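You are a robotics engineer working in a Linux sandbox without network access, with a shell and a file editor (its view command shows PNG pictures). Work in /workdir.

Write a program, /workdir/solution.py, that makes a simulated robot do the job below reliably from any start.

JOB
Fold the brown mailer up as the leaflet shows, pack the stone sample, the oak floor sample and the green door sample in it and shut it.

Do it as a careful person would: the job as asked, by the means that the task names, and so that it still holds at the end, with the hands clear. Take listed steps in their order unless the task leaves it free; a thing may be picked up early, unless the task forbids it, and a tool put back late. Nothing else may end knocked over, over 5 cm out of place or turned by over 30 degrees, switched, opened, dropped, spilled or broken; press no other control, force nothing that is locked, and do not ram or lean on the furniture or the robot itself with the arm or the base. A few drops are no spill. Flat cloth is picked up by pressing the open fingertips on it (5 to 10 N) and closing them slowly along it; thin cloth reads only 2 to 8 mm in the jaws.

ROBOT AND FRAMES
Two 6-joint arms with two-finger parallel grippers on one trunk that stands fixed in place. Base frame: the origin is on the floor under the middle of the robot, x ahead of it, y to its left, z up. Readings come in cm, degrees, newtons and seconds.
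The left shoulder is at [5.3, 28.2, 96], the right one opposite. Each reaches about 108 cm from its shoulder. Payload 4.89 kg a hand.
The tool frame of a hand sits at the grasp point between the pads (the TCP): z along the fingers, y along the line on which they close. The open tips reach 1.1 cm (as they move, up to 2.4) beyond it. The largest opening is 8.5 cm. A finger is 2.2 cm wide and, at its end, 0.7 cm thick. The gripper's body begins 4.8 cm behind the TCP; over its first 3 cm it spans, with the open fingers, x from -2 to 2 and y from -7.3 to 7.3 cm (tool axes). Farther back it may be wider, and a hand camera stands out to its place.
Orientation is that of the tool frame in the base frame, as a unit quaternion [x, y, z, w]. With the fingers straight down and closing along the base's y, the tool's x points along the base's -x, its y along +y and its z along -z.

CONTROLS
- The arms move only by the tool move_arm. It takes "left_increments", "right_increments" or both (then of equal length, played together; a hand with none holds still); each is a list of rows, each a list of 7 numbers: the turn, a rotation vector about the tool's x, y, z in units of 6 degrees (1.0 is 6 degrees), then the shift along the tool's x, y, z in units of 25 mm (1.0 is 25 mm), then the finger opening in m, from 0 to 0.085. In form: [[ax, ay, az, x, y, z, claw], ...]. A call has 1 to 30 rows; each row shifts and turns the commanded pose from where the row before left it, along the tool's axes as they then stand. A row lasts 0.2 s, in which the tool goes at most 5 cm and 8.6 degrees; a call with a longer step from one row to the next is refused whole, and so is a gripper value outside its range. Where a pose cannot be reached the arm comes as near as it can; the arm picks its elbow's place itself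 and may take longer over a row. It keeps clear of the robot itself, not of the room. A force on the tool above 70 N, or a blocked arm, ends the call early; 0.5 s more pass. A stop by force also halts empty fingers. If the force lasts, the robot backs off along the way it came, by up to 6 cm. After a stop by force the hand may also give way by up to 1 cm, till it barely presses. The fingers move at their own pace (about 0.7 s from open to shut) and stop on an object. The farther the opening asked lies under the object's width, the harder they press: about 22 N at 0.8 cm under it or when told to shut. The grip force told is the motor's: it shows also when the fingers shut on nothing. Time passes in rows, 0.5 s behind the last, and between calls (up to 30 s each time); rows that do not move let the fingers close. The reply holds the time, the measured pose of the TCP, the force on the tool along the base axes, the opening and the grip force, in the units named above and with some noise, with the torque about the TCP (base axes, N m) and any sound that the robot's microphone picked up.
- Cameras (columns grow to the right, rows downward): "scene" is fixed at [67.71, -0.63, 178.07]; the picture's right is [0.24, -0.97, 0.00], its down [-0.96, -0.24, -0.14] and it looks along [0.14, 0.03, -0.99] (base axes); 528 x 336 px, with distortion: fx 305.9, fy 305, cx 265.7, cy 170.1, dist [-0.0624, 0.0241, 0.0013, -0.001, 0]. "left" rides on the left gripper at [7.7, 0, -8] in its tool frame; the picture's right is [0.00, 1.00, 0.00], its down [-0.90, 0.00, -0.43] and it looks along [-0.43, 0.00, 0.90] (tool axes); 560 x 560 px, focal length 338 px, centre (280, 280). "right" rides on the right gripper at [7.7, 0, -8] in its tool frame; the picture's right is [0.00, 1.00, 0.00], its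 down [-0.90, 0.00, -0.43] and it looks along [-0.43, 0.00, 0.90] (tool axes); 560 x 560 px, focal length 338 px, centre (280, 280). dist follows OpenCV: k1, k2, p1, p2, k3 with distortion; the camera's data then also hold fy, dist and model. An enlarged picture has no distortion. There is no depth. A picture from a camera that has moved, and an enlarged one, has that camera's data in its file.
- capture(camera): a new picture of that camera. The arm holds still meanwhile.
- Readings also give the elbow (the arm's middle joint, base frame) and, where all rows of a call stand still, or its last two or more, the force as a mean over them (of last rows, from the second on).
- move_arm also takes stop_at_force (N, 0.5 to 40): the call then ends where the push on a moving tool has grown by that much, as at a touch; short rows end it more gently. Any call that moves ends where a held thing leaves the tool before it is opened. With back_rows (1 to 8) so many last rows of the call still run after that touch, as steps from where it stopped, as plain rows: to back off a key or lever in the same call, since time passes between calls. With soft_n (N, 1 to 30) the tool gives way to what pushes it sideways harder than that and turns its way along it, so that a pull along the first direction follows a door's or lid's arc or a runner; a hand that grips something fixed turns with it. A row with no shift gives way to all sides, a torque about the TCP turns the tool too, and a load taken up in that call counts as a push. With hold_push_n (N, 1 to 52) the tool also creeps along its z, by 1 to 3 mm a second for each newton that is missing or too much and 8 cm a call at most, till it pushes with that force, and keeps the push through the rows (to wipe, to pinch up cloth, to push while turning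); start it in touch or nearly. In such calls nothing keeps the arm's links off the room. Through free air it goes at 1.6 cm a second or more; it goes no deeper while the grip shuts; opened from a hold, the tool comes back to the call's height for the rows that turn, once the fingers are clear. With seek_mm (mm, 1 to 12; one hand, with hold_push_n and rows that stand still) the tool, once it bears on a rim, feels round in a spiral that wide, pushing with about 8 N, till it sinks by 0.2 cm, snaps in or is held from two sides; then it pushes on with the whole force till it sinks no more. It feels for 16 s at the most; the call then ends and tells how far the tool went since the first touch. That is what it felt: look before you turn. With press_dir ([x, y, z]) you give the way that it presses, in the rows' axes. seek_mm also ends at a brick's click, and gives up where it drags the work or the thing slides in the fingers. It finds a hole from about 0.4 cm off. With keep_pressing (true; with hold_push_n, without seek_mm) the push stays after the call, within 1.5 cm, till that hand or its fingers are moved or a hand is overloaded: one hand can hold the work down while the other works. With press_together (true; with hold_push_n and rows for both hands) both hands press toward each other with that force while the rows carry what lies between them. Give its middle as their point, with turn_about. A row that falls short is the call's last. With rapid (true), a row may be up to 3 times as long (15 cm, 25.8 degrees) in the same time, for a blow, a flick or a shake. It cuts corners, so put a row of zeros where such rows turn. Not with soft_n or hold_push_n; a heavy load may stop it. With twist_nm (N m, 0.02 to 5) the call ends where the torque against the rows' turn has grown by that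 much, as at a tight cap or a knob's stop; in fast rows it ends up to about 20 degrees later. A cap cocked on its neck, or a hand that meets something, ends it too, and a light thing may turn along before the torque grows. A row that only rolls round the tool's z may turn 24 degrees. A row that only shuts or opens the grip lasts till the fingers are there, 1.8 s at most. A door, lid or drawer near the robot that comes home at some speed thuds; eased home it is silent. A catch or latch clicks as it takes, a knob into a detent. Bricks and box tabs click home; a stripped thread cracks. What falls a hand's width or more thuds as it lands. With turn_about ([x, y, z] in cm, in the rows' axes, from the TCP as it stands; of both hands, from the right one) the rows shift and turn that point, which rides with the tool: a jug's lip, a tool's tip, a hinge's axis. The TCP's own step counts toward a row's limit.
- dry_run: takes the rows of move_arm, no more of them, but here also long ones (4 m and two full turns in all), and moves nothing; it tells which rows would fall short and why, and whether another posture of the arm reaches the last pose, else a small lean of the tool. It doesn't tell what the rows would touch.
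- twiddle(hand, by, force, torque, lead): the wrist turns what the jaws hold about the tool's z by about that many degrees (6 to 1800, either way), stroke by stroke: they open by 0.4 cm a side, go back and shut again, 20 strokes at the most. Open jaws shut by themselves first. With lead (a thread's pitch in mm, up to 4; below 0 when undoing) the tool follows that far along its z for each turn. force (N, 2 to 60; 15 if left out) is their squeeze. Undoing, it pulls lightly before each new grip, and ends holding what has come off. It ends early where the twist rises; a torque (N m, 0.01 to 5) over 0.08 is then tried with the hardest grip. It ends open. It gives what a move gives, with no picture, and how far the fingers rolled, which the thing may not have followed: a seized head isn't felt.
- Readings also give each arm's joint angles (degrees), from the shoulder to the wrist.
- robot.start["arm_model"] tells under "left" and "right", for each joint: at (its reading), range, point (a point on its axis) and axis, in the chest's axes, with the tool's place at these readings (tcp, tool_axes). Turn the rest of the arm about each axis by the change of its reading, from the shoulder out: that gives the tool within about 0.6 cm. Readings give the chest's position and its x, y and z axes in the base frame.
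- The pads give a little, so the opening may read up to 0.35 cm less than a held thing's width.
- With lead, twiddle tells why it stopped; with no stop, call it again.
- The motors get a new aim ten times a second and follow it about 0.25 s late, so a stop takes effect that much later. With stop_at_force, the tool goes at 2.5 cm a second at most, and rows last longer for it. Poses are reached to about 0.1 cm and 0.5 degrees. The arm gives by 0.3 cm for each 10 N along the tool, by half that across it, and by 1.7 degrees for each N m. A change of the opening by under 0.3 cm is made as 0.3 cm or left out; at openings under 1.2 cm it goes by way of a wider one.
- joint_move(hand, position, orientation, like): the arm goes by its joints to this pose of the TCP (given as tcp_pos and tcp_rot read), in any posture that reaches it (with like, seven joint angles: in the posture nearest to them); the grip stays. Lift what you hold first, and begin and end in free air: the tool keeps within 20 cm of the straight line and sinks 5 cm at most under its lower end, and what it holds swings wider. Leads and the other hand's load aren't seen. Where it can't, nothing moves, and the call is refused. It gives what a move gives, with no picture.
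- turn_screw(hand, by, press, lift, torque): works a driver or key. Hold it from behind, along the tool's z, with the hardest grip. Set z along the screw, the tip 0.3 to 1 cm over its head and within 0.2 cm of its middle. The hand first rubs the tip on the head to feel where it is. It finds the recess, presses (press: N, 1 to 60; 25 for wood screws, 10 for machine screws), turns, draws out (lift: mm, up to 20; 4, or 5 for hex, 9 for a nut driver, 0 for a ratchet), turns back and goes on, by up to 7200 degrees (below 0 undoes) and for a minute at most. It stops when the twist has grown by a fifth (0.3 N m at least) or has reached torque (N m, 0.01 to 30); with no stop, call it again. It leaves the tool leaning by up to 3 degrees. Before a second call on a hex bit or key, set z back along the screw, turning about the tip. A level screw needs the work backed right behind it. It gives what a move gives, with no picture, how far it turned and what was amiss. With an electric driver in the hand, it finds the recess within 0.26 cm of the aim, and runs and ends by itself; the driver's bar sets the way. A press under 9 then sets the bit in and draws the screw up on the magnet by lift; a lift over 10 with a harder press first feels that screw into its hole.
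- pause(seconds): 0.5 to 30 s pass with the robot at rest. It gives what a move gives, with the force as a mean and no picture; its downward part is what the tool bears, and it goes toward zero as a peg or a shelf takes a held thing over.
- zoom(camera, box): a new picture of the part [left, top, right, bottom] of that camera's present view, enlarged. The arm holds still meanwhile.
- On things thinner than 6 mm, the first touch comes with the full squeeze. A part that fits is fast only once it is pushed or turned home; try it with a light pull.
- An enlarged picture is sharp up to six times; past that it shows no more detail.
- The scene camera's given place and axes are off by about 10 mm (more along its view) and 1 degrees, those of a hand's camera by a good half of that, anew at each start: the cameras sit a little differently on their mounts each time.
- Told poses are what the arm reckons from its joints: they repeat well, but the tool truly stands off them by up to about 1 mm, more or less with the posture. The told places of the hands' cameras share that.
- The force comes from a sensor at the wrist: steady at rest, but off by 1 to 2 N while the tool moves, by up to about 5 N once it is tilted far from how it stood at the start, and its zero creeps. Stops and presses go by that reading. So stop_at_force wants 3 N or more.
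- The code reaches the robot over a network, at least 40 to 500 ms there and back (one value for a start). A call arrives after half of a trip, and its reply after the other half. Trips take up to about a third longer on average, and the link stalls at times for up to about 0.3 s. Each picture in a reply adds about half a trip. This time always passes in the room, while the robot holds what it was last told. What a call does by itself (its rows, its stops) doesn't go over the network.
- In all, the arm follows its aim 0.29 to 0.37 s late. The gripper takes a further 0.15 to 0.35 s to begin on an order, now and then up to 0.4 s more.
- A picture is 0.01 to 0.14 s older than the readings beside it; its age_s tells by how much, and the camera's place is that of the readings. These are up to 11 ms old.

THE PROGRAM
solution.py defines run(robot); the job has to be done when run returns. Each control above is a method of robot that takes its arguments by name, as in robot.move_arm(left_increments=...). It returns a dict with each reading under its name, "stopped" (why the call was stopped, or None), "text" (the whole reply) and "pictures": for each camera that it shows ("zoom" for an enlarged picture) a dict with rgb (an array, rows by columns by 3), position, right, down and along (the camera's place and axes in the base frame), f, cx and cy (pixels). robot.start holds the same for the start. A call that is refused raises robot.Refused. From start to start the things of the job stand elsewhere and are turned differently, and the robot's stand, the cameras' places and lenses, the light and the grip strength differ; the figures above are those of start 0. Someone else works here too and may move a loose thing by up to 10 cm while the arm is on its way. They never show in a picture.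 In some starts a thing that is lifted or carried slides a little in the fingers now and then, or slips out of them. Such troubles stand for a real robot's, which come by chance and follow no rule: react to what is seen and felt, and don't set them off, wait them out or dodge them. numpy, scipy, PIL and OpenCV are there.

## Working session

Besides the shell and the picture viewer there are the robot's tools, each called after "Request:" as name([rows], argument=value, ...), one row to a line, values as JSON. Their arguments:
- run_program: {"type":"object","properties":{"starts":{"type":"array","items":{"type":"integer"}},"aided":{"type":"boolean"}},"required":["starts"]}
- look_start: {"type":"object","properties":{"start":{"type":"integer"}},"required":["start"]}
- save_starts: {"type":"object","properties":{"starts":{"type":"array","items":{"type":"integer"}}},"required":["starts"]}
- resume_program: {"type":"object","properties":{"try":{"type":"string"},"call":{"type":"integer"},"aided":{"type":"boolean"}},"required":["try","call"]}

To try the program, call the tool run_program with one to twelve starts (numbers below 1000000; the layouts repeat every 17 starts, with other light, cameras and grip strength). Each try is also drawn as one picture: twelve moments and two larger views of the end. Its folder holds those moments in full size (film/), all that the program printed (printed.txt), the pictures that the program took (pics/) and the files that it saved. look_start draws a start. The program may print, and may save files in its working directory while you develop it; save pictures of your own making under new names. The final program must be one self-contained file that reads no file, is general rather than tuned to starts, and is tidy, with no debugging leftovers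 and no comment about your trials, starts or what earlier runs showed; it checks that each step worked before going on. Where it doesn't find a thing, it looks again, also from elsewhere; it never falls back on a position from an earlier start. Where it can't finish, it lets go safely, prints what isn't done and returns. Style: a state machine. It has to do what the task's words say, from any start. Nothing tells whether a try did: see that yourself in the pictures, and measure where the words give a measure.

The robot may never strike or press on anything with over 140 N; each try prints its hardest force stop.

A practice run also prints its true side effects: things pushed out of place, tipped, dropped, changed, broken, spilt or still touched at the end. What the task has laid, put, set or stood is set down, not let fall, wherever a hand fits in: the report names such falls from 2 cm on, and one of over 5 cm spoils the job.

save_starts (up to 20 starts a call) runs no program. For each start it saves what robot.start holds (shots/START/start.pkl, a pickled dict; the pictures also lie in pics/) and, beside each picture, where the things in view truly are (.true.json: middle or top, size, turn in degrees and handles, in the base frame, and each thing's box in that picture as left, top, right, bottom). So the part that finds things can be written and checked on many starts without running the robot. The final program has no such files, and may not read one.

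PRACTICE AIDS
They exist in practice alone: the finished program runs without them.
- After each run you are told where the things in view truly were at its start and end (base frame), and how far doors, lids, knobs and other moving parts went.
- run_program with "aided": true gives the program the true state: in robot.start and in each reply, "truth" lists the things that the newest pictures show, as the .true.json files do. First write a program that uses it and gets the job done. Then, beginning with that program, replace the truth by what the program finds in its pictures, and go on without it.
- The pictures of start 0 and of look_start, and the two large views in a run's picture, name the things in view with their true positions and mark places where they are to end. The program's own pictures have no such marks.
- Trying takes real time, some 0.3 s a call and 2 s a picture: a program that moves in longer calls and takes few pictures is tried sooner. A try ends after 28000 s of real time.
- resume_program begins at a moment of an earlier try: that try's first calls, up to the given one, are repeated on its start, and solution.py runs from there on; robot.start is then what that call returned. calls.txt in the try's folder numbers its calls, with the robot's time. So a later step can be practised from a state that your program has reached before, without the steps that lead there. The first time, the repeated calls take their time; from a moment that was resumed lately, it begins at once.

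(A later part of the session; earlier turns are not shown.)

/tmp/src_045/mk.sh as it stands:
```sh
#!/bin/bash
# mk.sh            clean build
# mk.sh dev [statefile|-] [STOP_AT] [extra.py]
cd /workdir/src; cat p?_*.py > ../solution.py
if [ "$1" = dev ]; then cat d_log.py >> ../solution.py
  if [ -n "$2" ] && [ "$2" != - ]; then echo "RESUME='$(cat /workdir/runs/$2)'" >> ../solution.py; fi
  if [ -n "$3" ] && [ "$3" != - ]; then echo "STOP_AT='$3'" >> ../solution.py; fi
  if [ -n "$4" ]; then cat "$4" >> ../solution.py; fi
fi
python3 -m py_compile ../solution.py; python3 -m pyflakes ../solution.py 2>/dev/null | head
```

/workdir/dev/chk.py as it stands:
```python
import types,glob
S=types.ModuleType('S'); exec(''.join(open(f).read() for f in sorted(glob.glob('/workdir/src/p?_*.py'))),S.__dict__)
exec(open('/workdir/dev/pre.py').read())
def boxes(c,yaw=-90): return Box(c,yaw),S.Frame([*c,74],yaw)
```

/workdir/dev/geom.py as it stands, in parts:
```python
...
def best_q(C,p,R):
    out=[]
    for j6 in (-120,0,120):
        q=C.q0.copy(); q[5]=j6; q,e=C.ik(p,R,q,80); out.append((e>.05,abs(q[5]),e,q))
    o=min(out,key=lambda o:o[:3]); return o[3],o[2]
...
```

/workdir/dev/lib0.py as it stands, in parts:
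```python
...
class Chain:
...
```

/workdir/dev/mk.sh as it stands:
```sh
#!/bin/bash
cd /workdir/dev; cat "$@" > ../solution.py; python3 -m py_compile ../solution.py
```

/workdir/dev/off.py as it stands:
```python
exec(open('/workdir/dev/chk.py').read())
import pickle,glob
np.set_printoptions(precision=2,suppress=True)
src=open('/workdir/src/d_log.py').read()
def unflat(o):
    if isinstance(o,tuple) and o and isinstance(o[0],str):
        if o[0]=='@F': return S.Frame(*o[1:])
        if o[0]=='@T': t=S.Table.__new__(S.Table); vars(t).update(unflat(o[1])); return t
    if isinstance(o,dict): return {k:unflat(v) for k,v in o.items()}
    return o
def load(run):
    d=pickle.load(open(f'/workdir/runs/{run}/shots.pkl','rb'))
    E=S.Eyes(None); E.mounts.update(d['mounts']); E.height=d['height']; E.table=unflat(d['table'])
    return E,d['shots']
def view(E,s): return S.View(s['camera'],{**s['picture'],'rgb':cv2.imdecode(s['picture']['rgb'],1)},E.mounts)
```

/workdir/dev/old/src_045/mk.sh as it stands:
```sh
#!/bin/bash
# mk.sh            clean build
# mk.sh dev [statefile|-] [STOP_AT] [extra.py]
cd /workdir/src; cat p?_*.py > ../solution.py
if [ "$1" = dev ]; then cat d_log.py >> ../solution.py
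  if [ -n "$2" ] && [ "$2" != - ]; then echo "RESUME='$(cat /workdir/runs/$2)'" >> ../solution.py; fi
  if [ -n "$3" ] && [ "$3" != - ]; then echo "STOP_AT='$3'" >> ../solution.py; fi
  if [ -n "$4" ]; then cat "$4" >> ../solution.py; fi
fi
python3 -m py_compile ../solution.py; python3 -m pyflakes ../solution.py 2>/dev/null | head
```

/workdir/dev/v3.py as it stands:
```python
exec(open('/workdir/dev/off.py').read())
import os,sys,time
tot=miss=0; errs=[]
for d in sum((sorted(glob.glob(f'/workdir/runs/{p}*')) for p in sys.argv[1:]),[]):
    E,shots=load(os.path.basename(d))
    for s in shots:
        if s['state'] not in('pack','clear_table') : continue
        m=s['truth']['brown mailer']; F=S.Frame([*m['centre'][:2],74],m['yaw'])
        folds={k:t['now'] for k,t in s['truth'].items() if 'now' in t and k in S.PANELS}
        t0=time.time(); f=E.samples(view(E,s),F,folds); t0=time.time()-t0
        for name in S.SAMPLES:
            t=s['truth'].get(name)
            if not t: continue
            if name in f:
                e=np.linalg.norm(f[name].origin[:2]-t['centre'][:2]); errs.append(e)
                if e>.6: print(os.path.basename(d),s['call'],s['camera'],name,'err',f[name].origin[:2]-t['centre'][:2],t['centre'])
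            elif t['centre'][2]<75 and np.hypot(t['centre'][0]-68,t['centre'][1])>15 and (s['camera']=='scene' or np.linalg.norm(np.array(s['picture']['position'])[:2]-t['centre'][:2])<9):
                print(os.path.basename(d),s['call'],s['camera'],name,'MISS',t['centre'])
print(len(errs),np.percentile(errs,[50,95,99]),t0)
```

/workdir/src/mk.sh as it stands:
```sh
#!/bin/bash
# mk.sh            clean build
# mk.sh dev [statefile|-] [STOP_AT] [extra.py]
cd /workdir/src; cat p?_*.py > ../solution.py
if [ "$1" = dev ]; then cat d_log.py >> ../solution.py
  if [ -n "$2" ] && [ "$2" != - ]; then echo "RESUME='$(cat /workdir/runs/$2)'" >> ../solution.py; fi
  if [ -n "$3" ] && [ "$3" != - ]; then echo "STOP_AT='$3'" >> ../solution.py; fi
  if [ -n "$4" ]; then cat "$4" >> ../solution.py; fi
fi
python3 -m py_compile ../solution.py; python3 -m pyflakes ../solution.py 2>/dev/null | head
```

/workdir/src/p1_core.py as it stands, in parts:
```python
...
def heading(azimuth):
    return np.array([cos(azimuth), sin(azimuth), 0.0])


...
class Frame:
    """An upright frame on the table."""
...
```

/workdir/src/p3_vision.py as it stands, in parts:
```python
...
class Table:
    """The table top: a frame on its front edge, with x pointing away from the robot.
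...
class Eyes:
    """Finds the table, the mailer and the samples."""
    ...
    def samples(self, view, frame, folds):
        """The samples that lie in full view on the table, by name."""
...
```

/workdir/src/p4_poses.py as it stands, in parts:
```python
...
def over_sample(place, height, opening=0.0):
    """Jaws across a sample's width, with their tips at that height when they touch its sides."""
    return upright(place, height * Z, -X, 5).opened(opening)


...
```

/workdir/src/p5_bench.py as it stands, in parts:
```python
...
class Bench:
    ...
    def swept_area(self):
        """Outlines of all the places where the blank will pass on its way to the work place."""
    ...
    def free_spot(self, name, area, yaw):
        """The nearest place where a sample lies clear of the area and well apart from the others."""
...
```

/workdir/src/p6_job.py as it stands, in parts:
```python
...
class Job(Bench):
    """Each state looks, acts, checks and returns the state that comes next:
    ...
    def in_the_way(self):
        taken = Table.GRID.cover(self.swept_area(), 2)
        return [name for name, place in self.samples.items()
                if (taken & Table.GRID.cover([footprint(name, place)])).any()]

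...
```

```bash
cd /workdir; cat dev/pre.py | cut -c1-200; grep -nE "^def |^class " dev/geom.py dev/lib0.py dev/paths.py | cut -c1-170
```

```text
import os; os.chdir('/workdir/dev')
for f in ('lib0.py','paths.py','geom.py','s1.py','s2.py'): exec(open(f).read())
def interp(ps,k=4):
    out=[]
    for a,b in zip(ps,ps[1:]):
        rv=Rot.from_matrix(a[1].T@b[1]).as_rotvec()
        out+=[(a[0]+(b[0]-a[0])*t,a[1]@Rot.from_rotvec(rv*t).as_matrix(),b[2]) for t in np.arange(k)/k]
    return out+[ps[-1]]
dev/geom.py:2:def _mir(p): return [(-x,y) for x,y in p]
dev/geom.py:4:def _add(n,parent,pt,ax,poly): PAN[n]=(parent,np.array([*pt,.15]),np.array([*ax,0.]),np.array(poly,float))
dev/geom.py:19:def panel_frames(ang):
dev/geom.py:25:def _box(x,y,z,d=.45):
dev/geom.py:29:def _link(a,b,r,hx):
dev/geom.py:32:def _cyl(a,b,r):
dev/geom.py:36:def gripper(w):
dev/geom.py:48:def arm_points(C,pose,q):
dev/geom.py:53:def poly_dist(P,poly):
dev/geom.py:62:def best_q(C,p,R):
dev/geom.py:67:def check(name,B,edge,seq,lim=1.0,draw=None):
dev/lib0.py:5:def unit(v):
dev/lib0.py:7:def frame(z,y):
dev/lib0.py:9:def rot(axis,deg): return Rot.from_rotvec(unit(axis)*np.radians(deg)).as_matrix()
dev/lib0.py:10:class Arms:
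dev/lib0.py:64:def reach(w): return np.sqrt(5.75**2-(w/2-.57)**2)-3.41
dev/lib0.py:65:class Box:
dev/lib0.py:73:def box_of(A): t=A.truth['brown mailer']; return Box(t['centre'],t['yaw'])
dev/lib0.py:74:def sd(a): return np.sin(np.radians(a))
dev/lib0.py:75:def cd(a): return np.cos(np.radians(a))
dev/lib0.py:76:def rep(A,B,tag=''):
dev/lib0.py:78:def brief(A):
dev/lib0.py:81:def rodr(a,t):
dev/lib0.py:83:class Chain:
dev/lib0.py:107:def press(A,h,pose,N=30,d=None,rows=3):
dev/lib0.py:109:def up(pose,d,w=None): return (pose[0]+d*Z,pose[1],pose[2] if w is None else w)
dev/lib0.py:110:def here(A,h,w=None): return (*A.pose(h),w)
dev/lib0.py:112:def back_off(A,h,d):
dev/lib0.py:115:def short(A,r):
dev/paths.py:2:def lean(deg,az):
dev/paths.py:5:def mirror(s,tip,z,x,w=0):
dev/paths.py:7:def back_path(th):
dev/paths.py:14:def front_path(th,x0):
dev/paths.py:18:def back_ear_path(ph,wall=85):
dev/paths.py:25:def front_ear_path(ph,w,wall=82):
```

```bash
cd /workdir; sed -n 83,106p dev/lib0.py; sed -n 62,72p dev/geom.py
```

```text
class Chain:
    J=[0,1,3,4,5,6]
    def __init__(s,start,h):
        m=start['arm_model'][h]; c=np.array(start['chest position'])
        s.q0=np.array(m['at'])[s.J]; s.lim=np.array(m['range'])[s.J]
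        s.pt=np.array(m['point'])[s.J]+c; s.ax=np.array([unit(a) for a in np.array(m['axis'])[s.J]])
        s.p0=np.array(m['tcp'])+c; s.R0=Rot.from_matrix(np.array(m['tool_axes']).T).as_matrix()
    def fk(s,q):
        R=np.eye(3); t=np.zeros(3); P=[]; Ax=[]
        for i in range(6):
            P.append(R@s.pt[i]+t); Ax.append(R@s.ax[i])
            Q=rodr(s.ax[i],np.radians(q[i]-s.q0[i])); t=R@(s.pt[i]-Q@s.pt[i])+t; R=R@Q
        return R@s.p0+t,R@s.R0,np.array(P),np.array(Ax)
    def ik(s,p,R,q,n=40):
        q=np.array(q,float)
        for _ in range(n):
            pp,RR,P,Ax=s.fk(q)
            e=np.r_[p-pp,20*Rot.from_matrix(R@RR.T).as_rotvec()]
            if np.abs(e).max()<.01: break
            Jm=np.vstack([np.cross(Ax,pp-P).T,20*Ax.T])
            d=np.degrees(np.linalg.solve(Jm.T@Jm+.5*np.eye(6),Jm.T@e))
            q=np.clip(q+d*min(1,20/np.abs(d).max()),s.lim[:,0],s.lim[:,1])
        return q,np.abs(e).max()

def best_q(C,p,R):
    out=[]
    for j6 in (-120,0,120):
        q=C.q0.copy(); q[5]=j6; q,e=C.ik(p,R,q,80); out.append((e>.05,abs(q[5]),e,q))
    o=min(out,key=lambda o:o[:3]); return o[3],o[2]
def check(name,B,edge,seq,lim=1.0,draw=None):
    """seq: list of (angles, {hand: pose})"""
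    worst={};qs={};Q={h:[] for h in H};ims=[]
    def put(k,d,i):
        if d<lim and d<worst.get(k,(9,))[0]: worst[k]=(round(float(d),2),i)
    for i,(ang,poses) in enumerate(seq):
```

```bash
cd /workdir; cat > /workdir/dev/v4.py <<'E'
exec(open('/workdir/dev/off.py').read())
import json
st=pickle.load(open('/workdir/shots/0/start.pkl','rb')); C={h:Chain(st,h) for h in('left','right')}
EDGE={**{k:57 for k in(1,2,3,5,6,9,12,13,14,16)},**{k:62 for k in(0,4,7,8,10,15)},11:67}
rng=np.random.default_rng(0)
for L in range(17):
    T={t['name']:t for f in glob.glob(f'/workdir/shots/{L}/pics/*.true.json') for t in json.load(open(f))['things']}
    bad=0; out=''; worst=0
    for rep in range(12):
        J=S.Job.__new__(S.Job); J.eyes=E=S.Eyes(None); E.height=74; E.table=tb=S.Table.__new__(S.Table); tb.frame=S.Frame([EDGE[L],0,74],0); tb.depth=79; tb.limits=(-55,55)
        m=T['brown mailer']; J.box=S.Frame([*m['centre'][:2],74],m['yaw']); J.folds={}
        J.samples={n:S.Frame([*T[n]['centre'][:2],74],T[n]['yaw']) for n in S.SAMPLES if n in T}
        if rep:
            n=list(J.samples)[rep%len(J.samples)]; p=J.samples[n]; J.samples[n]=S.Frame(p.origin+S.heading(rng.uniform(0,360))*rng.uniform(4,10),p.yaw)
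        try:
            for _ in range(6):
                w=J.in_the_way()
                if not w: break
                o=J.samples[w[0]]; J.samples[w[0]]=p=J.free_spot(w[0],J.swept_area(),0)
                h='left' if p.origin[1]>0 else 'right'
                e=max(best_q(C[h],*S.over_sample(p,z)[:2])[1] for z in(0.4,14)); worst=max(worst,e)
                if not rep: out+=f' {w[0][:3]}{o.origin[:2].round()}>{p.origin[:2]}'
            else: bad+=1
        except S.Trouble: bad+=1
    print(L,len(J.samples),'bad',bad,'ik',round(worst,2),out)
E
python3 dev/v4.py
```

```text
0 3 bad 0 ik 0.0  sto[88. 26.]>[88.5 39. ] oak[ 86. -30.]>[ 88. -34.] gre[76. 28.]>[73.5 36.5]
1 3 bad 0 ik 0.01  sto[64. 23.]>[64. 39.] oak[ 81. -29.]>[ 83.5 -34. ] gre[74. 27.]>[82.  29.5]
2 3 bad 0 ik 0.01  oak[ 68. -27.]>[ 68.  -36.5] gre[73. 35.]>[72.5 36.5]
3 3 bad 0 ik 0.01  sto[64. 20.]>[64.5 36.5] gre[90. 20.]>[89.  29.5]
4 3 bad 0 ik 0.01 
5 3 bad 0 ik 0.01  oak[ 73. -31.]>[ 73.  -36.5]
6 3 bad 0 ik 0.01  sto[73. 28.]>[66.5 36.5] oak[ 81. -31.]>[ 82.  -34.5]
7 3 bad 0 ik 0.0  oak[ 82. -26.]>[ 85.5 -35. ]
8 3 bad 0 ik 0.0  oak[ 78. -31.]>[ 78.5 -36.5]
9 3 bad 0 ik 0.01  sto[65. 30.]>[65.  36.5] gre[83. 28.]>[83.5 29.5]
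10 3 bad 0 ik 0 
11 3 bad 0 ik 0.01  gre[92. 21.]>[75. 49.]
12 3 bad 0 ik 0.01  oak[ 72. -33.]>[ 73.5 -36. ] gre[71. 30.]>[81.5 33. ]
13 3 bad 0 ik 0.01  sto[69. 23.]>[69.  36.5] oak[ 66. -34.]>[ 66.  -36.5] gre[92. 22.]>[89.  29.5]
14 3 bad 0 ik 0.0 
15 3 bad 0 ik 0.01  sto[80. 30.]>[78.5 36.5] oak[ 72. -33.]>[ 72.  -36.5]
16 3 bad 0 ik 0.01  sto[63. 22.]>[64.  36.5]
```

```bash
cd /workdir; src/mk.sh dev
```

```text
(no output)
```

Request:
run_program(starts=[45,50,46,62,35,36,37,38,41,42], aided=true)

```text
start 45: the program ran to its end; ended at 631 s after 373 calls; force stops 0; side effects: none; picture: runs/049_start45/film.png
truly, at the start (base frame, cm): brown mailer middle [86.3, -6.3, 74.1], turned 139.0 degrees; stone sample middle [83.9, 36.3, 74.9], turned 128.0 degrees; brown mailer inside top [86.0, -6.6, 74.3], turned 139.0 degrees; oak floor sample middle [80.7, -45.6, 74.8], turned 90.0 degrees; green door sample middle [92.3, 21.0, 74.8], turned 166.0 degrees; brown mailer tuck flap middle [68.6, -27.0, 74.1], turned to -0.0 degrees (shut 90.0, open 0.0); brown mailer right lid wing middle [65.8, -13.2, 74.1], turned to 0.0 degrees (shut 90.0, open 0.0); brown mailer lid middle [74.3, -20.3, 74.1], turned to -0.0 degrees (shut 90.0, open 0.0); brown mailer right inner wall middle [71.1, 6.6, 74.1], turned to 0.0 degrees (shut 90.0, open 0.0); brown mailer right wall top middle [73.7, 4.4, 74.1], turned to 0.0 degrees (shut 90.0, open 0.0); brown mailer right back ear middle [71.0, -5.3, 74.1], turned to 0.0 degrees (shut 90.0, open 0.0); brown mailer left lid wing middle [82.6, -27.6, 74.1], turned to 0.0 degrees (shut 90.0, open 0.0); brown mailer back wall middle [80.2, -13.4, 74.1], turned to -0.0 degrees (shut 90.0, open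 0.0); brown mailer right outer wall middle [76.4, 2.1, 74.1], turned to 0.0 degrees (shut 90.0, open 0.0); brown mailer right front ear middle [82.9, 8.6, 74.1], turned to -0.0 degrees (shut 90.0, open 0.0); brown mailer left back ear middle [89.6, -21.2, 74.1], turned to 0.0 degrees (shut 90.0, open 0.0)
truly, at the end (base frame, cm): brown mailer left wall top middle [73.7, 12.5, 80.4], turned to 91.5 degrees (shut 90.0, open 0.0); brown mailer left outer wall middle [73.7, 12.8, 77.3], turned to 89.6 degrees (shut 90.0, open 0.0); brown mailer left inner wall middle [73.8, 12.1, 77.3], turned to 87.9 degrees (shut 90.0, open 0.0); brown mailer left lid wing middle [73.9, 11.2, 77.9], turned to 103.3 degrees (shut 90.0, open 0.0); brown mailer right wall top middle [75.3, -6.5, 80.4], turned to 93.4 degrees (shut 90.0, open 0.0); brown mailer lid middle [74.6, 3.0, 80.2], turned to 91.2 degrees (shut 90.0, open 0.0); brown mailer right outer wall middle [75.4, -6.8, 77.3], turned to 89.6 degrees (shut 90.0, open 0.0); brown mailer right inner wall middle [75.3, -6.1, 77.3], turned to 86.0 degrees (shut 90.0, open 0.0); brown mailer right lid wing middle [75.3, -5.2, 77.9], turned to 100.4 degrees (shut 90.0, open 0.0)
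truly, parts that move: brown mailer tuck flap turns from 90 (shut) to 0 (open) degrees: -0 at the start, -3.6 to 115.3 on the way, 88.4 at the end; brown mailer right lid wing turns from 90 (shut) to 0 (open) degrees: 0 at the start, -0.1 to 172 on the way, 100.4 at the end; brown mailer lid turns from 90 (shut) to 0 (open) degrees: -0 at the start, -38 to 91.2 on the way, 91.2 at the end; brown mailer right inner wall turns from 90 (shut) to 0 (open) degrees: 0 at the start, 0 to 109.7 on the way, 86 at the end; brown mailer right wall top turns from 90 (shut) to 0 (open) degrees: 0 at the start, 0 to 99.2 on the way, 93.4 at the end; brown mailer right back ear turns from 90 (shut) to 0 (open) degrees: 0 at the start, -78.5 to 160.8 on the way, 89.5 at the end; brown mailer left lid wing turns from 90 (shut) to 0 (open) degrees: 0 at the start, 0 to 172 on the way, 103.3 at the end; brown mailer back wall turns from 90 (shut) to 0 (open) degrees: -0 at the start, -0 to 161.2 on the way, 91 at the end
wings: stopped in row 5 (right hand): the held thing left the tool
The mailer is folded, packed and shut.

start 50: the program ran to its end; ended at 716 s after 377 calls; force stops 0; side effects: none; picture: runs/049_start50/film.png
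truly, at the start (base frame, cm): brown mailer middle [73.0, 0.2, 74.1], turned -95.0 degrees; stone sample middle [63.1, 21.6, 74.9], turned 104.0 degrees; brown mailer inside top [73.4, 0.2, 74.3], turned -95.0 degrees; oak floor sample middle [85.8, -41.2, 74.8], turned -120.0 degrees; green door sample middle [81.0, 33.9, 74.8], turned -46.0 degrees; brown mailer right inner wall middle [71.1, -19.6, 74.1], turned to 0.0 degrees (shut 90.0, open 0.0); brown mailer left front ear middle [64.9, 13.2, 74.1], turned to -0.0 degrees (shut 90.0, open 0.0); brown mailer right wall top middle [71.5, -16.2, 74.1], turned to 0.0 degrees (shut 90.0, open 0.0); brown mailer left inner wall middle [74.8, 20.0, 74.1], turned to 0.0 degrees (shut 90.0, open 0.0); brown mailer left wall top middle [74.5, 16.6, 74.1], turned to 0.0 degrees (shut 90.0, open 0.0); brown mailer right outer wall middle [71.8, -12.8, 74.1], turned to 0.0 degrees (shut 90.0, open 0.0); brown mailer left outer wall middle [74.1, 13.1, 74.1], turned to 0.0 degrees (shut 90.0, open 0.0); brown mailer right front ear middle [62.7, -11.2, 74.1], turned to -0.0 degrees (shut 90.0, open 0.0); brown mailer right back ear middle [81.0, -12.8, 74.1], turned to 0.0 degrees (shut 90.0, open 0.0); brown mailer front wall middle [63.7, 1.0, 74.1], turned to 0.0 degrees (shut 90.0, open 0.0); brown mailer left back ear middle [83.2, 11.5, 74.1], turned to 0.0 degrees (shut 90.0, open 0.0)
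truly, at the end (base frame, cm): brown mailer left wall top middle [67.2, 12.8, 80.4], turned to 93.0 degrees (shut 90.0, open 0.0); brown mailer left outer wall middle [67.2, 13.1, 77.3], turned to 89.6 degrees (shut 90.0, open 0.0); brown mailer left lid wing middle [67.4, 11.4, 77.9], turned to 103.3 degrees (shut 90.0, open 0.0); brown mailer left inner wall middle [67.3, 12.4, 77.3], turned to 86.4 degrees (shut 90.0, open 0.0); brown mailer right wall top middle [68.7, -6.2, 80.4], turned to 91.5 degrees (shut 90.0, open 0.0)
truly, parts that move: brown mailer right inner wall turns from 90 (shut) to 0 (open) degrees: 0 at the start, 0 to 109.4 on the way, 87.8 at the end; brown mailer left front ear turns from 90 (shut) to 0 (open) degrees: -0 at the start, -0 to 171.6 on the way, 89.8 at the end; brown mailer right wall top turns from 90 (shut) to 0 (open) degrees: 0 at the start, 0 to 99 on the way, 91.5 at the end; brown mailer left inner wall turns from 90 (shut) to 0 (open) degrees: 0 at the start, 0 to 108.8 on the way, 86.4 at the end; brown mailer left wall top turns from 90 (shut) to 0 (open) degrees: 0 at the start, 0 to 99.1 on the way, 93 at the end; brown mailer right outer wall turns from 90 (shut) to 0 (open) degrees: 0 at the start, -0.2 to 90.4 on the way, 89.6 at the end; brown mailer left outer wall turns from 90 (shut) to 0 (open) degrees: 0 at the start, -0.1 to 90.4 on the way, 89.6 at the end; brown mailer right front ear turns from 90 (shut) to 0 (open) degrees: -0 at the start, -0 to 171.8 on the way, 89.6 at the end
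The mailer is folded, packed and shut.

start 46: the program ran to its end; ended at 607 s after 394 calls; force stops 0; side effects: none; picture: runs/049_start46/film.png
truly, at the start (base frame, cm): brown mailer middle [72.5, 1.1, 74.1], turned -77.0 degrees; stone sample middle [72.2, 45.8, 74.9], turned -94.0 degrees; brown mailer inside top [72.9, 1.2, 74.3], turned -77.0 degrees; oak floor sample middle [71.8, -33.2, 74.8], turned 102.0 degrees; green door sample middle [70.8, 29.9, 74.8], turned 170.0 degrees; brown mailer right front ear middle [66.4, -12.9, 74.1], turned to -0.0 degrees (shut 90.0, open 0.0); brown mailer right inner wall middle [77.1, -18.3, 74.1], turned to 0.0 degrees (shut 90.0, open 0.0); brown mailer right wall top middle [76.3, -15.0, 74.1], turned to 0.0 degrees (shut 90.0, open 0.0); brown mailer right outer wall middle [75.5, -11.6, 74.1], turned to 0.0 degrees (shut 90.0, open 0.0); brown mailer front wall middle [63.5, -1.0, 74.1], turned to 0.0 degrees (shut 90.0, open 0.0); brown mailer right back ear middle [84.3, -8.7, 74.1], turned to 0.0 degrees (shut 90.0, open 0.0); brown mailer left inner wall middle [68.0, 20.5, 74.1], turned to 0.0 degrees (shut 90.0, open 0.0); brown mailer left wall top middle [68.8, 17.1, 74.1], turned to 0.0 degrees (shut 90.0, open 0.0); brown mailer left front ear middle [60.8, 10.9, 74.1], turned to -0.0 degrees (shut 90.0, open 0.0); brown mailer left outer wall middle [69.6, 13.7, 74.1], turned to 0.0 degrees (shut 90.0, open 0.0); brown mailer back wall middle [81.6, 3.2, 74.1], turned to -0.0 degrees (shut 90.0, open 0.0)
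truly, at the end (base frame, cm): brown mailer left wall top middle [67.7, 12.5, 80.4], turned to 94.1 degrees (shut 90.0, open 0.0); brown mailer left outer wall middle [67.6, 12.9, 77.3], turned to 89.6 degrees (shut 90.0, open 0.0); brown mailer left lid wing middle [67.8, 11.2, 77.9], turned to 103.3 degrees (shut 90.0, open 0.0); brown mailer left inner wall middle [67.7, 12.2, 77.3], turned to 85.3 degrees (shut 90.0, open 0.0); brown mailer right wall top middle [68.9, -6.5, 80.4], turned to 91.0 degrees (shut 90.0, open 0.0)
truly, parts that move: brown mailer right front ear turns from 90 (shut) to 0 (open) degrees: -0 at the start, -0 to 170.5 on the way, 89.5 at the end; brown mailer right inner wall turns from 90 (shut) to 0 (open) degrees: 0 at the start, 0 to 109.4 on the way, 88.3 at the end; brown mailer right wall top turns from 90 (shut) to 0 (open) degrees: 0 at the start, 0 to 99.3 on the way, 91 at the end; brown mailer right outer wall turns from 90 (shut) to 0 (open) degrees: 0 at the start, -0.2 to 90.4 on the way, 89.6 at the end; brown mailer front wall turns from 90 (shut) to 0 (open) degrees: 0 at the start, 0 to 109.4 on the way, 89.2 at the end; brown mailer right back ear turns from 90 (shut) to 0 (open) degrees: 0 at the start, -78.9 to 163.5 on the way, 89.5 at the end; brown mailer left inner wall turns from 90 (shut) to 0 (open) degrees: 0 at the start, 0 to 109.2 on the way, 85.3 at the end; brown mailer left wall top turns from 90 (shut) to 0 (open) degrees: 0 at the start, 0 to 99.3 on the way, 94.1 at the end
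clear_table: the oak floor sample is not in the hand
The mailer is folded, packed and shut.

start 62: the program ran to its end; ended at 592 s after 368 calls; force stops 0; side effects: none; picture: runs/049_start62/film.png
truly, at the start (base frame, cm): brown mailer middle [86.3, -6.3, 74.1], turned 139.0 degrees; stone sample middle [83.9, 36.3, 74.9], turned 128.0 degrees; brown mailer inside top [86.0, -6.6, 74.3], turned 139.0 degrees; oak floor sample middle [80.7, -45.6, 74.8], turned 90.0 degrees; green door sample middle [92.3, 21.0, 74.8], turned 166.0 degrees; brown mailer tuck flap middle [68.6, -27.0, 74.1], turned to -0.0 degrees (shut 90.0, open 0.0); brown mailer lid middle [74.3, -20.3, 74.1], turned to -0.0 degrees (shut 90.0, open 0.0); brown mailer left lid wing middle [82.6, -27.6, 74.1], turned to 0.0 degrees (shut 90.0, open 0.0); brown mailer right inner wall middle [71.1, 6.6, 74.1], turned to 0.0 degrees (shut 90.0, open 0.0); brown mailer right lid wing middle [65.8, -13.2, 74.1], turned to 0.0 degrees (shut 90.0, open 0.0); brown mailer right wall top middle [73.7, 4.4, 74.1], turned to 0.0 degrees (shut 90.0, open 0.0); brown mailer back wall middle [80.2, -13.4, 74.1], turned to -0.0 degrees (shut 90.0, open 0.0); brown mailer left back ear middle [89.6, -21.2, 74.1], turned to 0.0 degrees (shut 90.0, open 0.0); brown mailer right outer wall middle [76.4, 2.1, 74.1], turned to 0.0 degrees (shut 90.0, open 0.0); brown mailer right back ear middle [71.0, -5.3, 74.1], turned to 0.0 degrees (shut 90.0, open 0.0); brown mailer right front ear middle [82.9, 8.6, 74.1], turned to -0.0 degrees (shut 90.0, open 0.0)
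truly, at the end (base frame, cm): brown mailer left wall top middle [74.5, 12.6, 80.4], turned to 93.4 degrees (shut 90.0, open 0.0); brown mailer left outer wall middle [74.5, 13.0, 77.3], turned to 89.6 degrees (shut 90.0, open 0.0); brown mailer left lid wing middle [74.6, 11.3, 77.9], turned to 103.3 degrees (shut 90.0, open 0.0); brown mailer left inner wall middle [74.5, 12.3, 77.3], turned to 86.0 degrees (shut 90.0, open 0.0); brown mailer right wall top middle [75.2, -6.4, 80.4], turned to 92.8 degrees (shut 90.0, open 0.0); brown mailer lid middle [74.9, 3.1, 80.2], turned to 91.2 degrees (shut 90.0, open 0.0); brown mailer right outer wall middle [75.2, -6.7, 77.3], turned to 89.6 degrees (shut 90.0, open 0.0); brown mailer right inner wall middle [75.2, -6.0, 77.3], turned to 86.5 degrees (shut 90.0, open 0.0); brown mailer right lid wing middle [75.2, -5.3, 77.9], turned to 97.6 degrees (shut 90.0, open 0.0)
truly, parts that move: brown mailer tuck flap turns from 90 (shut) to 0 (open) degrees: -0 at the start, -3.5 to 115.6 on the way, 88.4 at the end; brown mailer lid turns from 90 (shut) to 0 (open) degrees: -0 at the start, -37.6 to 91.3 on the way, 91.2 at the end; brown mailer left lid wing turns from 90 (shut) to 0 (open) degrees: 0 at the start, -0.1 to 172 on the way, 103.3 at the end; brown mailer right inner wall turns from 90 (shut) to 0 (open) degrees: 0 at the start, 0 to 109.1 on the way, 86.5 at the end; brown mailer right lid wing turns from 90 (shut) to 0 (open) degrees: 0 at the start, -0.6 to 172 on the way, 97.6 at the end; brown mailer right wall top turns from 90 (shut) to 0 (open) degrees: 0 at the start, 0 to 99.3 on the way, 92.8 at the end; brown mailer back wall turns from 90 (shut) to 0 (open) degrees: -0 at the start, -0 to 160.6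 on the way, 91 at the end; brown mailer left back ear turns from 90 (shut) to 0 (open) degrees: 0 at the start, -76.6 to 163.3 on the way, 89.5 at the end
wings: the left hand does not hold the card
The mailer is folded, packed and shut.

start 35: the program ran to its end; ended at 685 s after 418 calls; force stops 0; side effects: none; picture: runs/049_start35/film.png
truly, at the start (base frame, cm): brown mailer middle [76.2, -2.9, 74.1], turned -113.0 degrees; stone sample middle [63.9, 22.8, 74.9], turned -173.0 degrees; brown mailer inside top [76.6, -3.1, 74.3], turned -113.0 degrees; oak floor sample middle [81.3, -29.1, 74.8], turned 57.0 degrees; green door sample middle [74.0, 27.2, 74.8], turned -114.0 degrees; brown mailer right front ear middle [63.0, -10.7, 74.1], turned to -0.0 degrees (shut 90.0, open 0.0); brown mailer right inner wall middle [68.6, -21.3, 74.1], turned to 0.0 degrees (shut 90.0, open 0.0); brown mailer right wall top middle [69.9, -18.2, 74.1], turned to 0.0 degrees (shut 90.0, open 0.0); brown mailer right outer wall middle [71.2, -14.9, 74.1], turned to 0.0 degrees (shut 90.0, open 0.0); brown mailer left front ear middle [72.5, 11.9, 74.1], turned to -0.0 degrees (shut 90.0, open 0.0); brown mailer front wall middle [67.7, 0.6, 74.1], turned to 0.0 degrees (shut 90.0, open 0.0); brown mailer left inner wall middle [83.9, 15.4, 74.1], turned to 0.0 degrees (shut 90.0, open 0.0); brown mailer left wall top middle [82.6, 12.3, 74.1], turned to 0.0 degrees (shut 90.0, open 0.0); brown mailer right back ear middle [80.0, -17.8, 74.1], turned to 0.0 degrees (shut 90.0, open 0.0); brown mailer left outer wall middle [81.2, 9.1, 74.1], turned to 0.0 degrees (shut 90.0, open 0.0); brown mailer back wall middle [84.8, -6.5, 74.1],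 turned to -0.0 degrees (shut 90.0, open 0.0)
truly, at the end (base frame, cm): brown mailer left wall top middle [68.3, 12.4, 80.4], turned to 92.5 degrees (shut 90.0, open 0.0); brown mailer left outer wall middle [68.3, 12.7, 77.3], turned to 89.6 degrees (shut 90.0, open 0.0); brown mailer left inner wall middle [68.3, 12.0, 77.3], turned to 86.9 degrees (shut 90.0, open 0.0); brown mailer left lid wing middle [68.4, 11.0, 77.9], turned to 103.3 degrees (shut 90.0, open 0.0); brown mailer right wall top middle [69.4, -6.6, 80.4], turned to 91.6 degrees (shut 90.0, open 0.0)
truly, parts that move: brown mailer right front ear turns from 90 (shut) to 0 (open) degrees: -0 at the start, -0 to 171.6 on the way, 89.5 at the end; brown mailer right inner wall turns from 90 (shut) to 0 (open) degrees: 0 at the start, 0 to 109.1 on the way, 87.8 at the end; brown mailer right wall top turns from 90 (shut) to 0 (open) degrees: 0 at the start, 0 to 99.1 on the way, 91.6 at the end; brown mailer right outer wall turns from 90 (shut) to 0 (open) degrees: 0 at the start, -0.3 to 90.4 on the way, 89.6 at the end; brown mailer left front ear turns from 90 (shut) to 0 (open) degrees: -0 at the start, -0 to 170.7 on the way, 89.5 at the end; brown mailer front wall turns from 90 (shut) to 0 (open) degrees: 0 at the start, 0 to 107.4 on the way, 89.3 at the end; brown mailer left inner wall turns from 90 (shut) to 0 (open) degrees: 0 at the start, 0 to 107.5 on the way, 86.9 at the end; brown mailer left wall top turns from 90 (shut) to 0 (open) degrees: 0 at the start, 0 to 99.3 on the way, 92.5 at the end
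clear_table: the stone sample is not where it was
The mailer is folded, packed and shut.

start 36: the program ran to its end; ended at 632 s after 421 calls; force stops 0; side effects: none; picture: runs/049_start36/film.png
truly, at the start (base frame, cm): brown mailer middle [74.0, 6.9, 74.1], turned -111.0 degrees; stone sample middle [89.3, 48.1, 74.9], turned 148.0 degrees; brown mailer inside top [74.4, 6.8, 74.3], turned -111.0 degrees; oak floor sample middle [68.1, -26.8, 74.8], turned -146.0 degrees; green door sample middle [72.6, 34.9, 74.8], turned -4.0 degrees; brown mailer right inner wall middle [66.8, -11.7, 74.1], turned to 0.0 degrees (shut 90.0, open 0.0); brown mailer right front ear middle [61.0, -1.2, 74.1], turned to -0.0 degrees (shut 90.0, open 0.0); brown mailer right wall top middle [68.0, -8.5, 74.1], turned to 0.0 degrees (shut 90.0, open 0.0); brown mailer right outer wall middle [69.3, -5.2, 74.1], turned to 0.0 degrees (shut 90.0, open 0.0); brown mailer left front ear middle [69.9, 21.6, 74.1], turned to -0.0 degrees (shut 90.0, open 0.0); brown mailer right back ear middle [78.1, -7.8, 74.1], turned to 0.0 degrees (shut 90.0, open 0.0); brown mailer front wall middle [65.4, 10.3, 74.1], turned to 0.0 degrees (shut 90.0, open 0.0); brown mailer left inner wall middle [81.2, 25.5, 74.1], turned to 0.0 degrees (shut 90.0, open 0.0); brown mailer left wall top middle [80.0, 22.3, 74.1], turned to 0.0 degrees (shut 90.0, open 0.0); brown mailer left outer wall middle [78.7, 19.0, 74.1], turned to 0.0 degrees (shut 90.0, open 0.0); brown mailer right lid wing middle [87.3, -10.1, 74.1], turned to 0.0 degrees (shut 90.0, open 0.0)
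truly, at the end (base frame, cm): brown mailer left wall top middle [67.2, 12.4, 80.4], turned to 93.5 degrees (shut 90.0, open 0.0); brown mailer left outer wall middle [67.1, 12.7, 77.3], turned to 89.6 degrees (shut 90.0, open 0.0); brown mailer left lid wing middle [67.2, 11.0, 77.9], turned to 103.3 degrees (shut 90.0, open 0.0); brown mailer left inner wall middle [67.2, 12.0, 77.3], turned to 85.9 degrees (shut 90.0, open 0.0); brown mailer right wall top middle [67.5, -6.7, 80.4], turned to 91.5 degrees (shut 90.0, open 0.0); brown mailer right outer wall middle [67.5, -7.0, 77.3], turned to 89.6 degrees (shut 90.0, open 0.0)
truly, parts that move: brown mailer right inner wall turns from 90 (shut) to 0 (open) degrees: 0 at the start, 0 to 109.3 on the way, 87.9 at the end; brown mailer right front ear turns from 90 (shut) to 0 (open) degrees: -0 at the start, -0 to 170.3 on the way, 89.5 at the end; brown mailer right wall top turns from 90 (shut) to 0 (open) degrees: 0 at the start, 0 to 99.3 on the way, 91.5 at the end; brown mailer right outer wall turns from 90 (shut) to 0 (open) degrees: 0 at the start, -0.3 to 90.4 on the way, 89.6 at the end; brown mailer left front ear turns from 90 (shut) to 0 (open) degrees: -0 at the start, -0 to 171.7 on the way, 89.5 at the end; brown mailer right back ear turns from 90 (shut) to 0 (open) degrees: 0 at the start, -78.9 to 163.9 on the way, 89.5 at the end; brown mailer front wall turns from 90 (shut) to 0 (open) degrees: 0 at the start, 0 to 107.4 on the way, 89.3 at the end; brown mailer left inner wall turns from 90 (shut) to 0 (open) degrees: 0 at the start, 0 to 109.4 on the way, 85.9 at the end
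clear_table: the oak floor sample is not where it was
clear_table: the oak floor sample found nothing to rest on
The mailer is folded, packed and shut.

start 37: the program ran to its end; ended at 655 s after 406 calls; force stops 0; side effects: none; picture: runs/049_start37/film.png
truly, at the start (base frame, cm): brown mailer middle [78.9, -15.4, 74.1], turned 26.0 degrees; stone sample middle [64.4, 20.1, 74.9], turned 92.0 degrees; brown mailer inside top [78.8, -15.0, 74.3], turned 26.0 degrees; oak floor sample middle [85.8, -35.1, 74.8], turned -10.0 degrees; green door sample middle [89.7, 20.4, 74.8], turned -28.0 degrees; brown mailer left inner wall middle [61.0, -24.0, 74.1], turned to 0.0 degrees (shut 90.0, open 0.0); brown mailer left wall top middle [64.1, -22.5, 74.1], turned to 0.0 degrees (shut 90.0, open 0.0); brown mailer left outer wall middle [67.2, -21.0, 74.1], turned to 0.0 degrees (shut 90.0, open 0.0); brown mailer left front ear middle [71.9, -29.0, 74.1], turned to -0.0 degrees (shut 90.0, open 0.0); brown mailer left back ear middle [63.9, -12.4, 74.1], turned to 0.0 degrees (shut 90.0, open 0.0); brown mailer tuck flap middle [67.2, 9.2, 74.1], turned to -0.0 degrees (shut 90.0, open 0.0); brown mailer left lid wing middle [61.0, -3.4, 74.1], turned to 0.0 degrees (shut 90.0, open 0.0); brown mailer front wall middle [82.9, -23.8, 74.1], turned to 0.0 degrees (shut 90.0, open 0.0); brown mailer back wall middle [74.9, -7.0, 74.1], turned to -0.0 degrees (shut 90.0, open 0.0); brown mailer lid middle [71.0, 1.2, 74.1], turned to -0.0 degrees (shut 90.0, open 0.0); brown mailer right lid wing middle [80.9, 6.1, 74.1], turned to 0.0 degrees (shut 90.0, open 0.0)
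truly, at the end (base frame, cm): brown mailer middle [67.2, 3.2, 74.1], turned -87.0 degrees; brown mailer left wall top middle [66.7, 12.7, 80.4], turned to 92.2 degrees (shut 90.0, open 0.0); brown mailer left outer wall middle [66.7, 13.1, 77.3], turned to 89.6 degrees (shut 90.0, open 0.0); brown mailer left lid wing middle [66.8, 11.4, 77.9], turned to 103.3 degrees (shut 90.0, open 0.0); brown mailer left inner wall middle [66.7, 12.4, 77.3], turned to 87.1 degrees (shut 90.0, open 0.0); brown mailer right wall top middle [67.6, -6.3, 80.4], turned to 93.7 degrees (shut 90.0, open 0.0); brown mailer lid middle [67.2, 3.2, 80.2], turned to 91.1 degrees (shut 90.0, open 0.0)
truly, parts that move: brown mailer left inner wall turns from 90 (shut) to 0 (open) degrees: 0 at the start, 0 to 109.3 on the way, 87.1 at the end; brown mailer left wall top turns from 90 (shut) to 0 (open) degrees: 0 at the start, 0 to 99.2 on the way, 92.2 at the end; brown mailer left outer wall turns from 90 (shut) to 0 (open) degrees: 0 at the start, -0.1 to 90.4 on the way, 89.6 at the end; brown mailer left front ear turns from 90 (shut) to 0 (open) degrees: -0 at the start, -0 to 171.9 on the way, 89.8 at the end; brown mailer left back ear turns from 90 (shut) to 0 (open) degrees: 0 at the start, -78 to 161.7 on the way, 89.5 at the end; brown mailer tuck flap turns from 90 (shut) to 0 (open) degrees: -0 at the start, -3.3 to 115.6 on the way, 88.5 at the end; brown mailer left lid wing turns from 90 (shut) to 0 (open) degrees: 0 at the start, -0.1 to 172 on the way, 103.3 at the end; brown mailer front wall turns from 90 (shut) to 0 (open) degrees: 0 at the start, 0 to 108.8 on the way, 89.3 at the end
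The mailer is folded, packed and shut.

start 38: the program ran to its end; ended at 630 s after 366 calls; force stops 0; side effects: none; picture: runs/049_start38/film.png
truly, at the start (base frame, cm): brown mailer middle [73.4, -2.8, 74.1], turned -80.0 degrees; stone sample middle [86.9, 33.2, 74.9], turned -132.0 degrees; brown mailer inside top [73.8, -2.7, 74.3], turned -80.0 degrees; oak floor sample middle [73.7, -37.6, 74.8], turned -30.0 degrees; green door sample middle [98.5, 25.0, 74.8], turned -62.0 degrees; brown mailer right inner wall middle [76.8, -22.4, 74.1], turned to 0.0 degrees (shut 90.0, open 0.0); brown mailer right front ear middle [66.4, -16.4, 74.1], turned to -0.0 degrees (shut 90.0, open 0.0); brown mailer right wall top middle [76.2, -19.0, 74.1], turned to 0.0 degrees (shut 90.0, open 0.0); brown mailer right outer wall middle [75.6, -15.6, 74.1], turned to 0.0 degrees (shut 90.0, open 0.0); brown mailer right back ear middle [84.5, -13.3, 74.1], turned to 0.0 degrees (shut 90.0, open 0.0); brown mailer front wall middle [64.3, -4.3, 74.1], turned to 0.0 degrees (shut 90.0, open 0.0); brown mailer left inner wall middle [70.1, 16.9, 74.1], turned to 0.0 degrees (shut 90.0, open 0.0); brown mailer left wall top middle [70.7, 13.5, 74.1], turned to 0.0 degrees (shut 90.0, open 0.0); brown mailer left front ear middle [62.3, 7.8, 74.1], turned to -0.0 degrees (shut 90.0, open 0.0); brown mailer left outer wall middle [71.3, 10.1, 74.1], turned to 0.0 degrees (shut 90.0, open 0.0); brown mailer back wall middle [82.6, -1.2, 74.1], turned to -0.0 degrees (shut 90.0, open 0.0)
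truly, at the end (base frame, cm): brown mailer left wall top middle [68.8, 12.9, 80.4], turned to 94.0 degrees (shut 90.0, open 0.0); brown mailer left outer wall middle [68.7, 13.2, 77.3], turned to 89.6 degrees (shut 90.0, open 0.0); brown mailer left lid wing middle [68.9, 11.5, 77.9], turned to 103.3 degrees (shut 90.0, open 0.0); brown mailer left inner wall middle [68.8, 12.5, 77.3], turned to 85.3 degrees (shut 90.0, open 0.0); brown mailer right wall top middle [69.9, -6.1, 80.5], turned to 90.3 degrees (shut 90.0, open 0.0); brown mailer lid middle [69.3, 3.4, 80.2], turned to 91.1 degrees (shut 90.0, open 0.0); brown mailer right outer wall middle [69.9, -6.5, 77.3], turned to 89.6 degrees (shut 90.0, open 0.0); brown mailer right inner wall middle [69.8, -5.7, 77.3], turned to 89.0 degrees (shut 90.0, open 0.0); brown mailer right lid wing middle [69.8, -5.0, 77.9], turned to 97.8 degrees (shut 90.0, open 0.0)
truly, parts that move: brown mailer right inner wall turns from 90 (shut) to 0 (open) degrees: 0 at the start, 0 to 109.2 on the way, 89 at the end; brown mailer right front ear turns from 90 (shut) to 0 (open) degrees: -0 at the start, -0 to 172 on the way, 89.5 at the end; brown mailer right wall top turns from 90 (shut) to 0 (open) degrees: 0 at the start, 0 to 99.2 on the way, 90.3 at the end; brown mailer right outer wall turns from 90 (shut) to 0 (open) degrees: 0 at the start, -0.3 to 90.4 on the way, 89.6 at the end; brown mailer right back ear turns from 90 (shut) to 0 (open) degrees: 0 at the start, -78.4 to 163.1 on the way, 89.7 at the end; brown mailer front wall turns from 90 (shut) to 0 (open) degrees: 0 at the start, 0 to 107.9 on the way, 89.2 at the end; brown mailer left inner wall turns from 90 (shut) to 0 (open) degrees: 0 at the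 start, 0 to 109.6 on the way, 85.3 at the end; brown mailer left wall top turns from 90 (shut) to 0 (open) degrees: 0 at the start, 0 to 99.3 on the way, 94 at the end
pack: the oak floor sample is not where it was
The mailer is folded, packed and shut.

start 41: the program ran to its end; ended at 667 s after 421 calls; force stops 0; side effects: none; picture: runs/049_start41/film.png
truly, at the start (base frame, cm): brown mailer middle [75.1, 7.2, 74.1], turned -101.0 degrees; stone sample middle [95.7, 27.4, 74.9], turned 147.0 degrees; brown mailer inside top [75.5, 7.1, 74.3], turned -101.0 degrees; oak floor sample middle [82.5, -25.5, 74.8], turned 154.0 degrees; green door sample middle [91.5, 46.0, 74.8], turned 167.0 degrees; brown mailer left inner wall middle [79.1, 26.7, 74.1], turned to 0.0 degrees (shut 90.0, open 0.0); brown mailer left front ear middle [68.6, 21.0, 74.1], turned to -0.0 degrees (shut 90.0, open 0.0); brown mailer right inner wall middle [71.1, -12.3, 74.1], turned to 0.0 degrees (shut 90.0, open 0.0); brown mailer left wall top middle [78.4, 23.4, 74.1], turned to 0.0 degrees (shut 90.0, open 0.0); brown mailer right wall top middle [71.8, -9.0, 74.1], turned to 0.0 degrees (shut 90.0, open 0.0); brown mailer right front ear middle [63.7, -3.0, 74.1], turned to -0.0 degrees (shut 90.0, open 0.0); brown mailer right outer wall middle [72.5, -5.5, 74.1], turned to 0.0 degrees (shut 90.0, open 0.0); brown mailer left outer wall middle [77.7, 19.9, 74.1], turned to 0.0 degrees (shut 90.0, open 0.0); brown mailer right back ear middle [81.7, -6.6, 74.1], turned to 0.0 degrees (shut 90.0, open 0.0); brown mailer left back ear middle [86.5, 17.4, 74.1], turned to 0.0 degrees (shut 90.0, open 0.0); brown mailer front wall middle [66.0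, 9.0, 74.1], turned to 0.0 degrees (shut 90.0, open 0.0)
truly, at the end (base frame, cm): brown mailer middle [68.7, 3.0, 74.1], turned -88.0 degrees; brown mailer left wall top middle [68.4, 12.5, 80.5], turned to 89.3 degrees (shut 90.0, open 0.0); brown mailer left outer wall middle [68.4, 12.8, 77.3], turned to 89.6 degrees (shut 90.0, open 0.0); brown mailer left inner wall middle [68.4, 12.1, 77.4], turned to 90.0 degrees (shut 90.0, open 0.0); brown mailer left lid wing middle [68.5, 11.1, 77.9], turned to 103.3 degrees (shut 90.0, open 0.0); brown mailer right wall top middle [68.9, -6.5, 80.4], turned to 93.1 degrees (shut 90.0, open 0.0); brown mailer right outer wall middle [69.0, -6.9, 77.3], turned to 89.6 degrees (shut 90.0, open 0.0); brown mailer lid middle [68.7, 3.0, 80.2], turned to 91.3 degrees (shut 90.0, open 0.0); brown mailer right inner wall middle [68.9, -6.2, 77.3], turned to 86.3 degrees (shut 90.0, open 0.0); brown mailer right lid wing middle [69.0, -5.4, 77.9], turned to 97.8 degrees (shut 90.0, open 0.0)
truly, parts that move: brown mailer left inner wall turns from 90 (shut) to 0 (open) degrees: 0 at the start, 0 to 109.6 on the way, 90 at the end; brown mailer left front ear turns from 90 (shut) to 0 (open) degrees: -0 at the start, -0 to 170.6 on the way, 89.5 at the end; brown mailer right inner wall turns from 90 (shut) to 0 (open) degrees: 0 at the start, 0 to 109.1 on the way, 86.3 at the end; brown mailer left wall top turns from 90 (shut) to 0 (open) degrees: 0 at the start, 0 to 99 on the way, 89.3 at the end; brown mailer right wall top turns from 90 (shut) to 0 (open) degrees: 0 at the start, 0 to 99.2 on the way, 93.1 at the end; brown mailer right front ear turns from 90 (shut) to 0 (open) degrees: -0 at the start, -0 to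 169.9 on the way, 89.5 at the end; brown mailer right outer wall turns from 90 (shut) to 0 (open) degrees: 0 at the start, -6.2 to 90.4 on the way, 89.6 at the end; brown mailer left outer wall turns from 90 (shut) to 0 (open) degrees: 0 at the start, -0.1 to 90.4 on the way, 89.6 at the end
back_wall: the back wall does not stay up
The mailer is folded, packed and shut.

start 42: the program ran to its end; ended at 589 s after 354 calls; force stops 0; side effects: none; picture: runs/049_start42/film.png
truly, at the start (base frame, cm): brown mailer middle [82.9, 4.2, 74.1], turned 140.0 degrees; stone sample middle [75.4, 36.4, 74.9], turned -27.0 degrees; brown mailer inside top [82.6, 3.9, 74.3], turned 140.0 degrees; oak floor sample middle [78.4, -30.6, 74.8], turned -3.0 degrees; green door sample middle [94.4, 37.8, 74.8], turned 28.0 degrees; brown mailer tuck flap middle [65.4, -16.7, 74.1], turned to -0.0 degrees (shut 90.0, open 0.0); brown mailer right lid wing middle [62.5, -3.0, 74.1], turned to 0.0 degrees (shut 90.0, open 0.0); brown mailer lid middle [71.0, -10.0, 74.1], turned to -0.0 degrees (shut 90.0, open 0.0); brown mailer right inner wall middle [67.6, 16.9, 74.1], turned to 0.0 degrees (shut 90.0, open 0.0); brown mailer left lid wing middle [79.4, -17.1, 74.1], turned to 0.0 degrees (shut 90.0, open 0.0); brown mailer right wall top middle [70.2, 14.7, 74.1], turned to 0.0 degrees (shut 90.0, open 0.0); brown mailer right back ear middle [67.6, 5.0, 74.1], turned to 0.0 degrees (shut 90.0, open 0.0); brown mailer back wall middle [76.9, -3.0, 74.1], turned to -0.0 degrees (shut 90.0, open 0.0); brown mailer right outer wall middle [72.9, 12.5, 74.1], turned to 0.0 degrees (shut 90.0, open 0.0); brown mailer right front ear middle [79.4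, 19.0, 74.1], turned to -0.0 degrees (shut 90.0, open 0.0); brown mailer left back ear middle [86.4, -10.7, 74.1], turned to 0.0 degrees (shut 90.0, open 0.0)
truly, at the end (base frame, cm): brown mailer middle [69.2, 3.1, 74.1], turned -87.0 degrees; brown mailer left wall top middle [68.7, 12.6, 80.4], turned to 90.9 degrees (shut 90.0, open 0.0); brown mailer left outer wall middle [68.7, 13.0, 77.3], turned to 89.6 degrees (shut 90.0, open 0.0); brown mailer left inner wall middle [68.7, 12.3, 77.3], turned to 88.5 degrees (shut 90.0, open 0.0); brown mailer left lid wing middle [68.8, 11.3, 77.9], turned to 103.3 degrees (shut 90.0, open 0.0); brown mailer right wall top middle [69.7, -6.4, 80.4], turned to 93.2 degrees (shut 90.0, open 0.0); brown mailer right outer wall middle [69.7, -6.7, 77.3], turned to 89.6 degrees (shut 90.0, open 0.0); brown mailer lid middle [69.2, 3.1, 80.2], turned to 91.2 degrees (shut 90.0, open 0.0); brown mailer right lid wing middle [69.7, -5.2, 77.9], turned to 97.7 degrees (shut 90.0, open 0.0); brown mailer right inner wall middle [69.7, -6.0, 77.3], turned to 86.2 degrees (shut 90.0, open 0.0)
truly, parts that move: brown mailer tuck flap turns from 90 (shut) to 0 (open) degrees: -0 at the start, -3.3 to 113.4 on the way, 88.3 at the end; brown mailer right lid wing turns from 90 (shut) to 0 (open) degrees: 0 at the start, -0.7 to 172 on the way, 97.7 at the end; brown mailer lid turns from 90 (shut) to 0 (open) degrees: -0 at the start, -37.6 to 91.3 on the way, 91.2 at the end; brown mailer right inner wall turns from 90 (shut) to 0 (open) degrees: 0 at the start, 0 to 109.1 on the way, 86.2 at the end; brown mailer left lid wing turns from 90 (shut) to 0 (open) degrees: 0 at the start, -0.2 to 172 on the way, 103.3 at the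 end; brown mailer right wall top turns from 90 (shut) to 0 (open) degrees: 0 at the start, 0 to 99.3 on the way, 93.2 at the end; brown mailer right back ear turns from 90 (shut) to 0 (open) degrees: 0 at the start, -78.9 to 162.5 on the way, 89.5 at the end; brown mailer back wall turns from 90 (shut) to 0 (open) degrees: -0 at the start, -0 to 161.3 on the way, 91 at the end
The mailer is folded, packed and shut.
```

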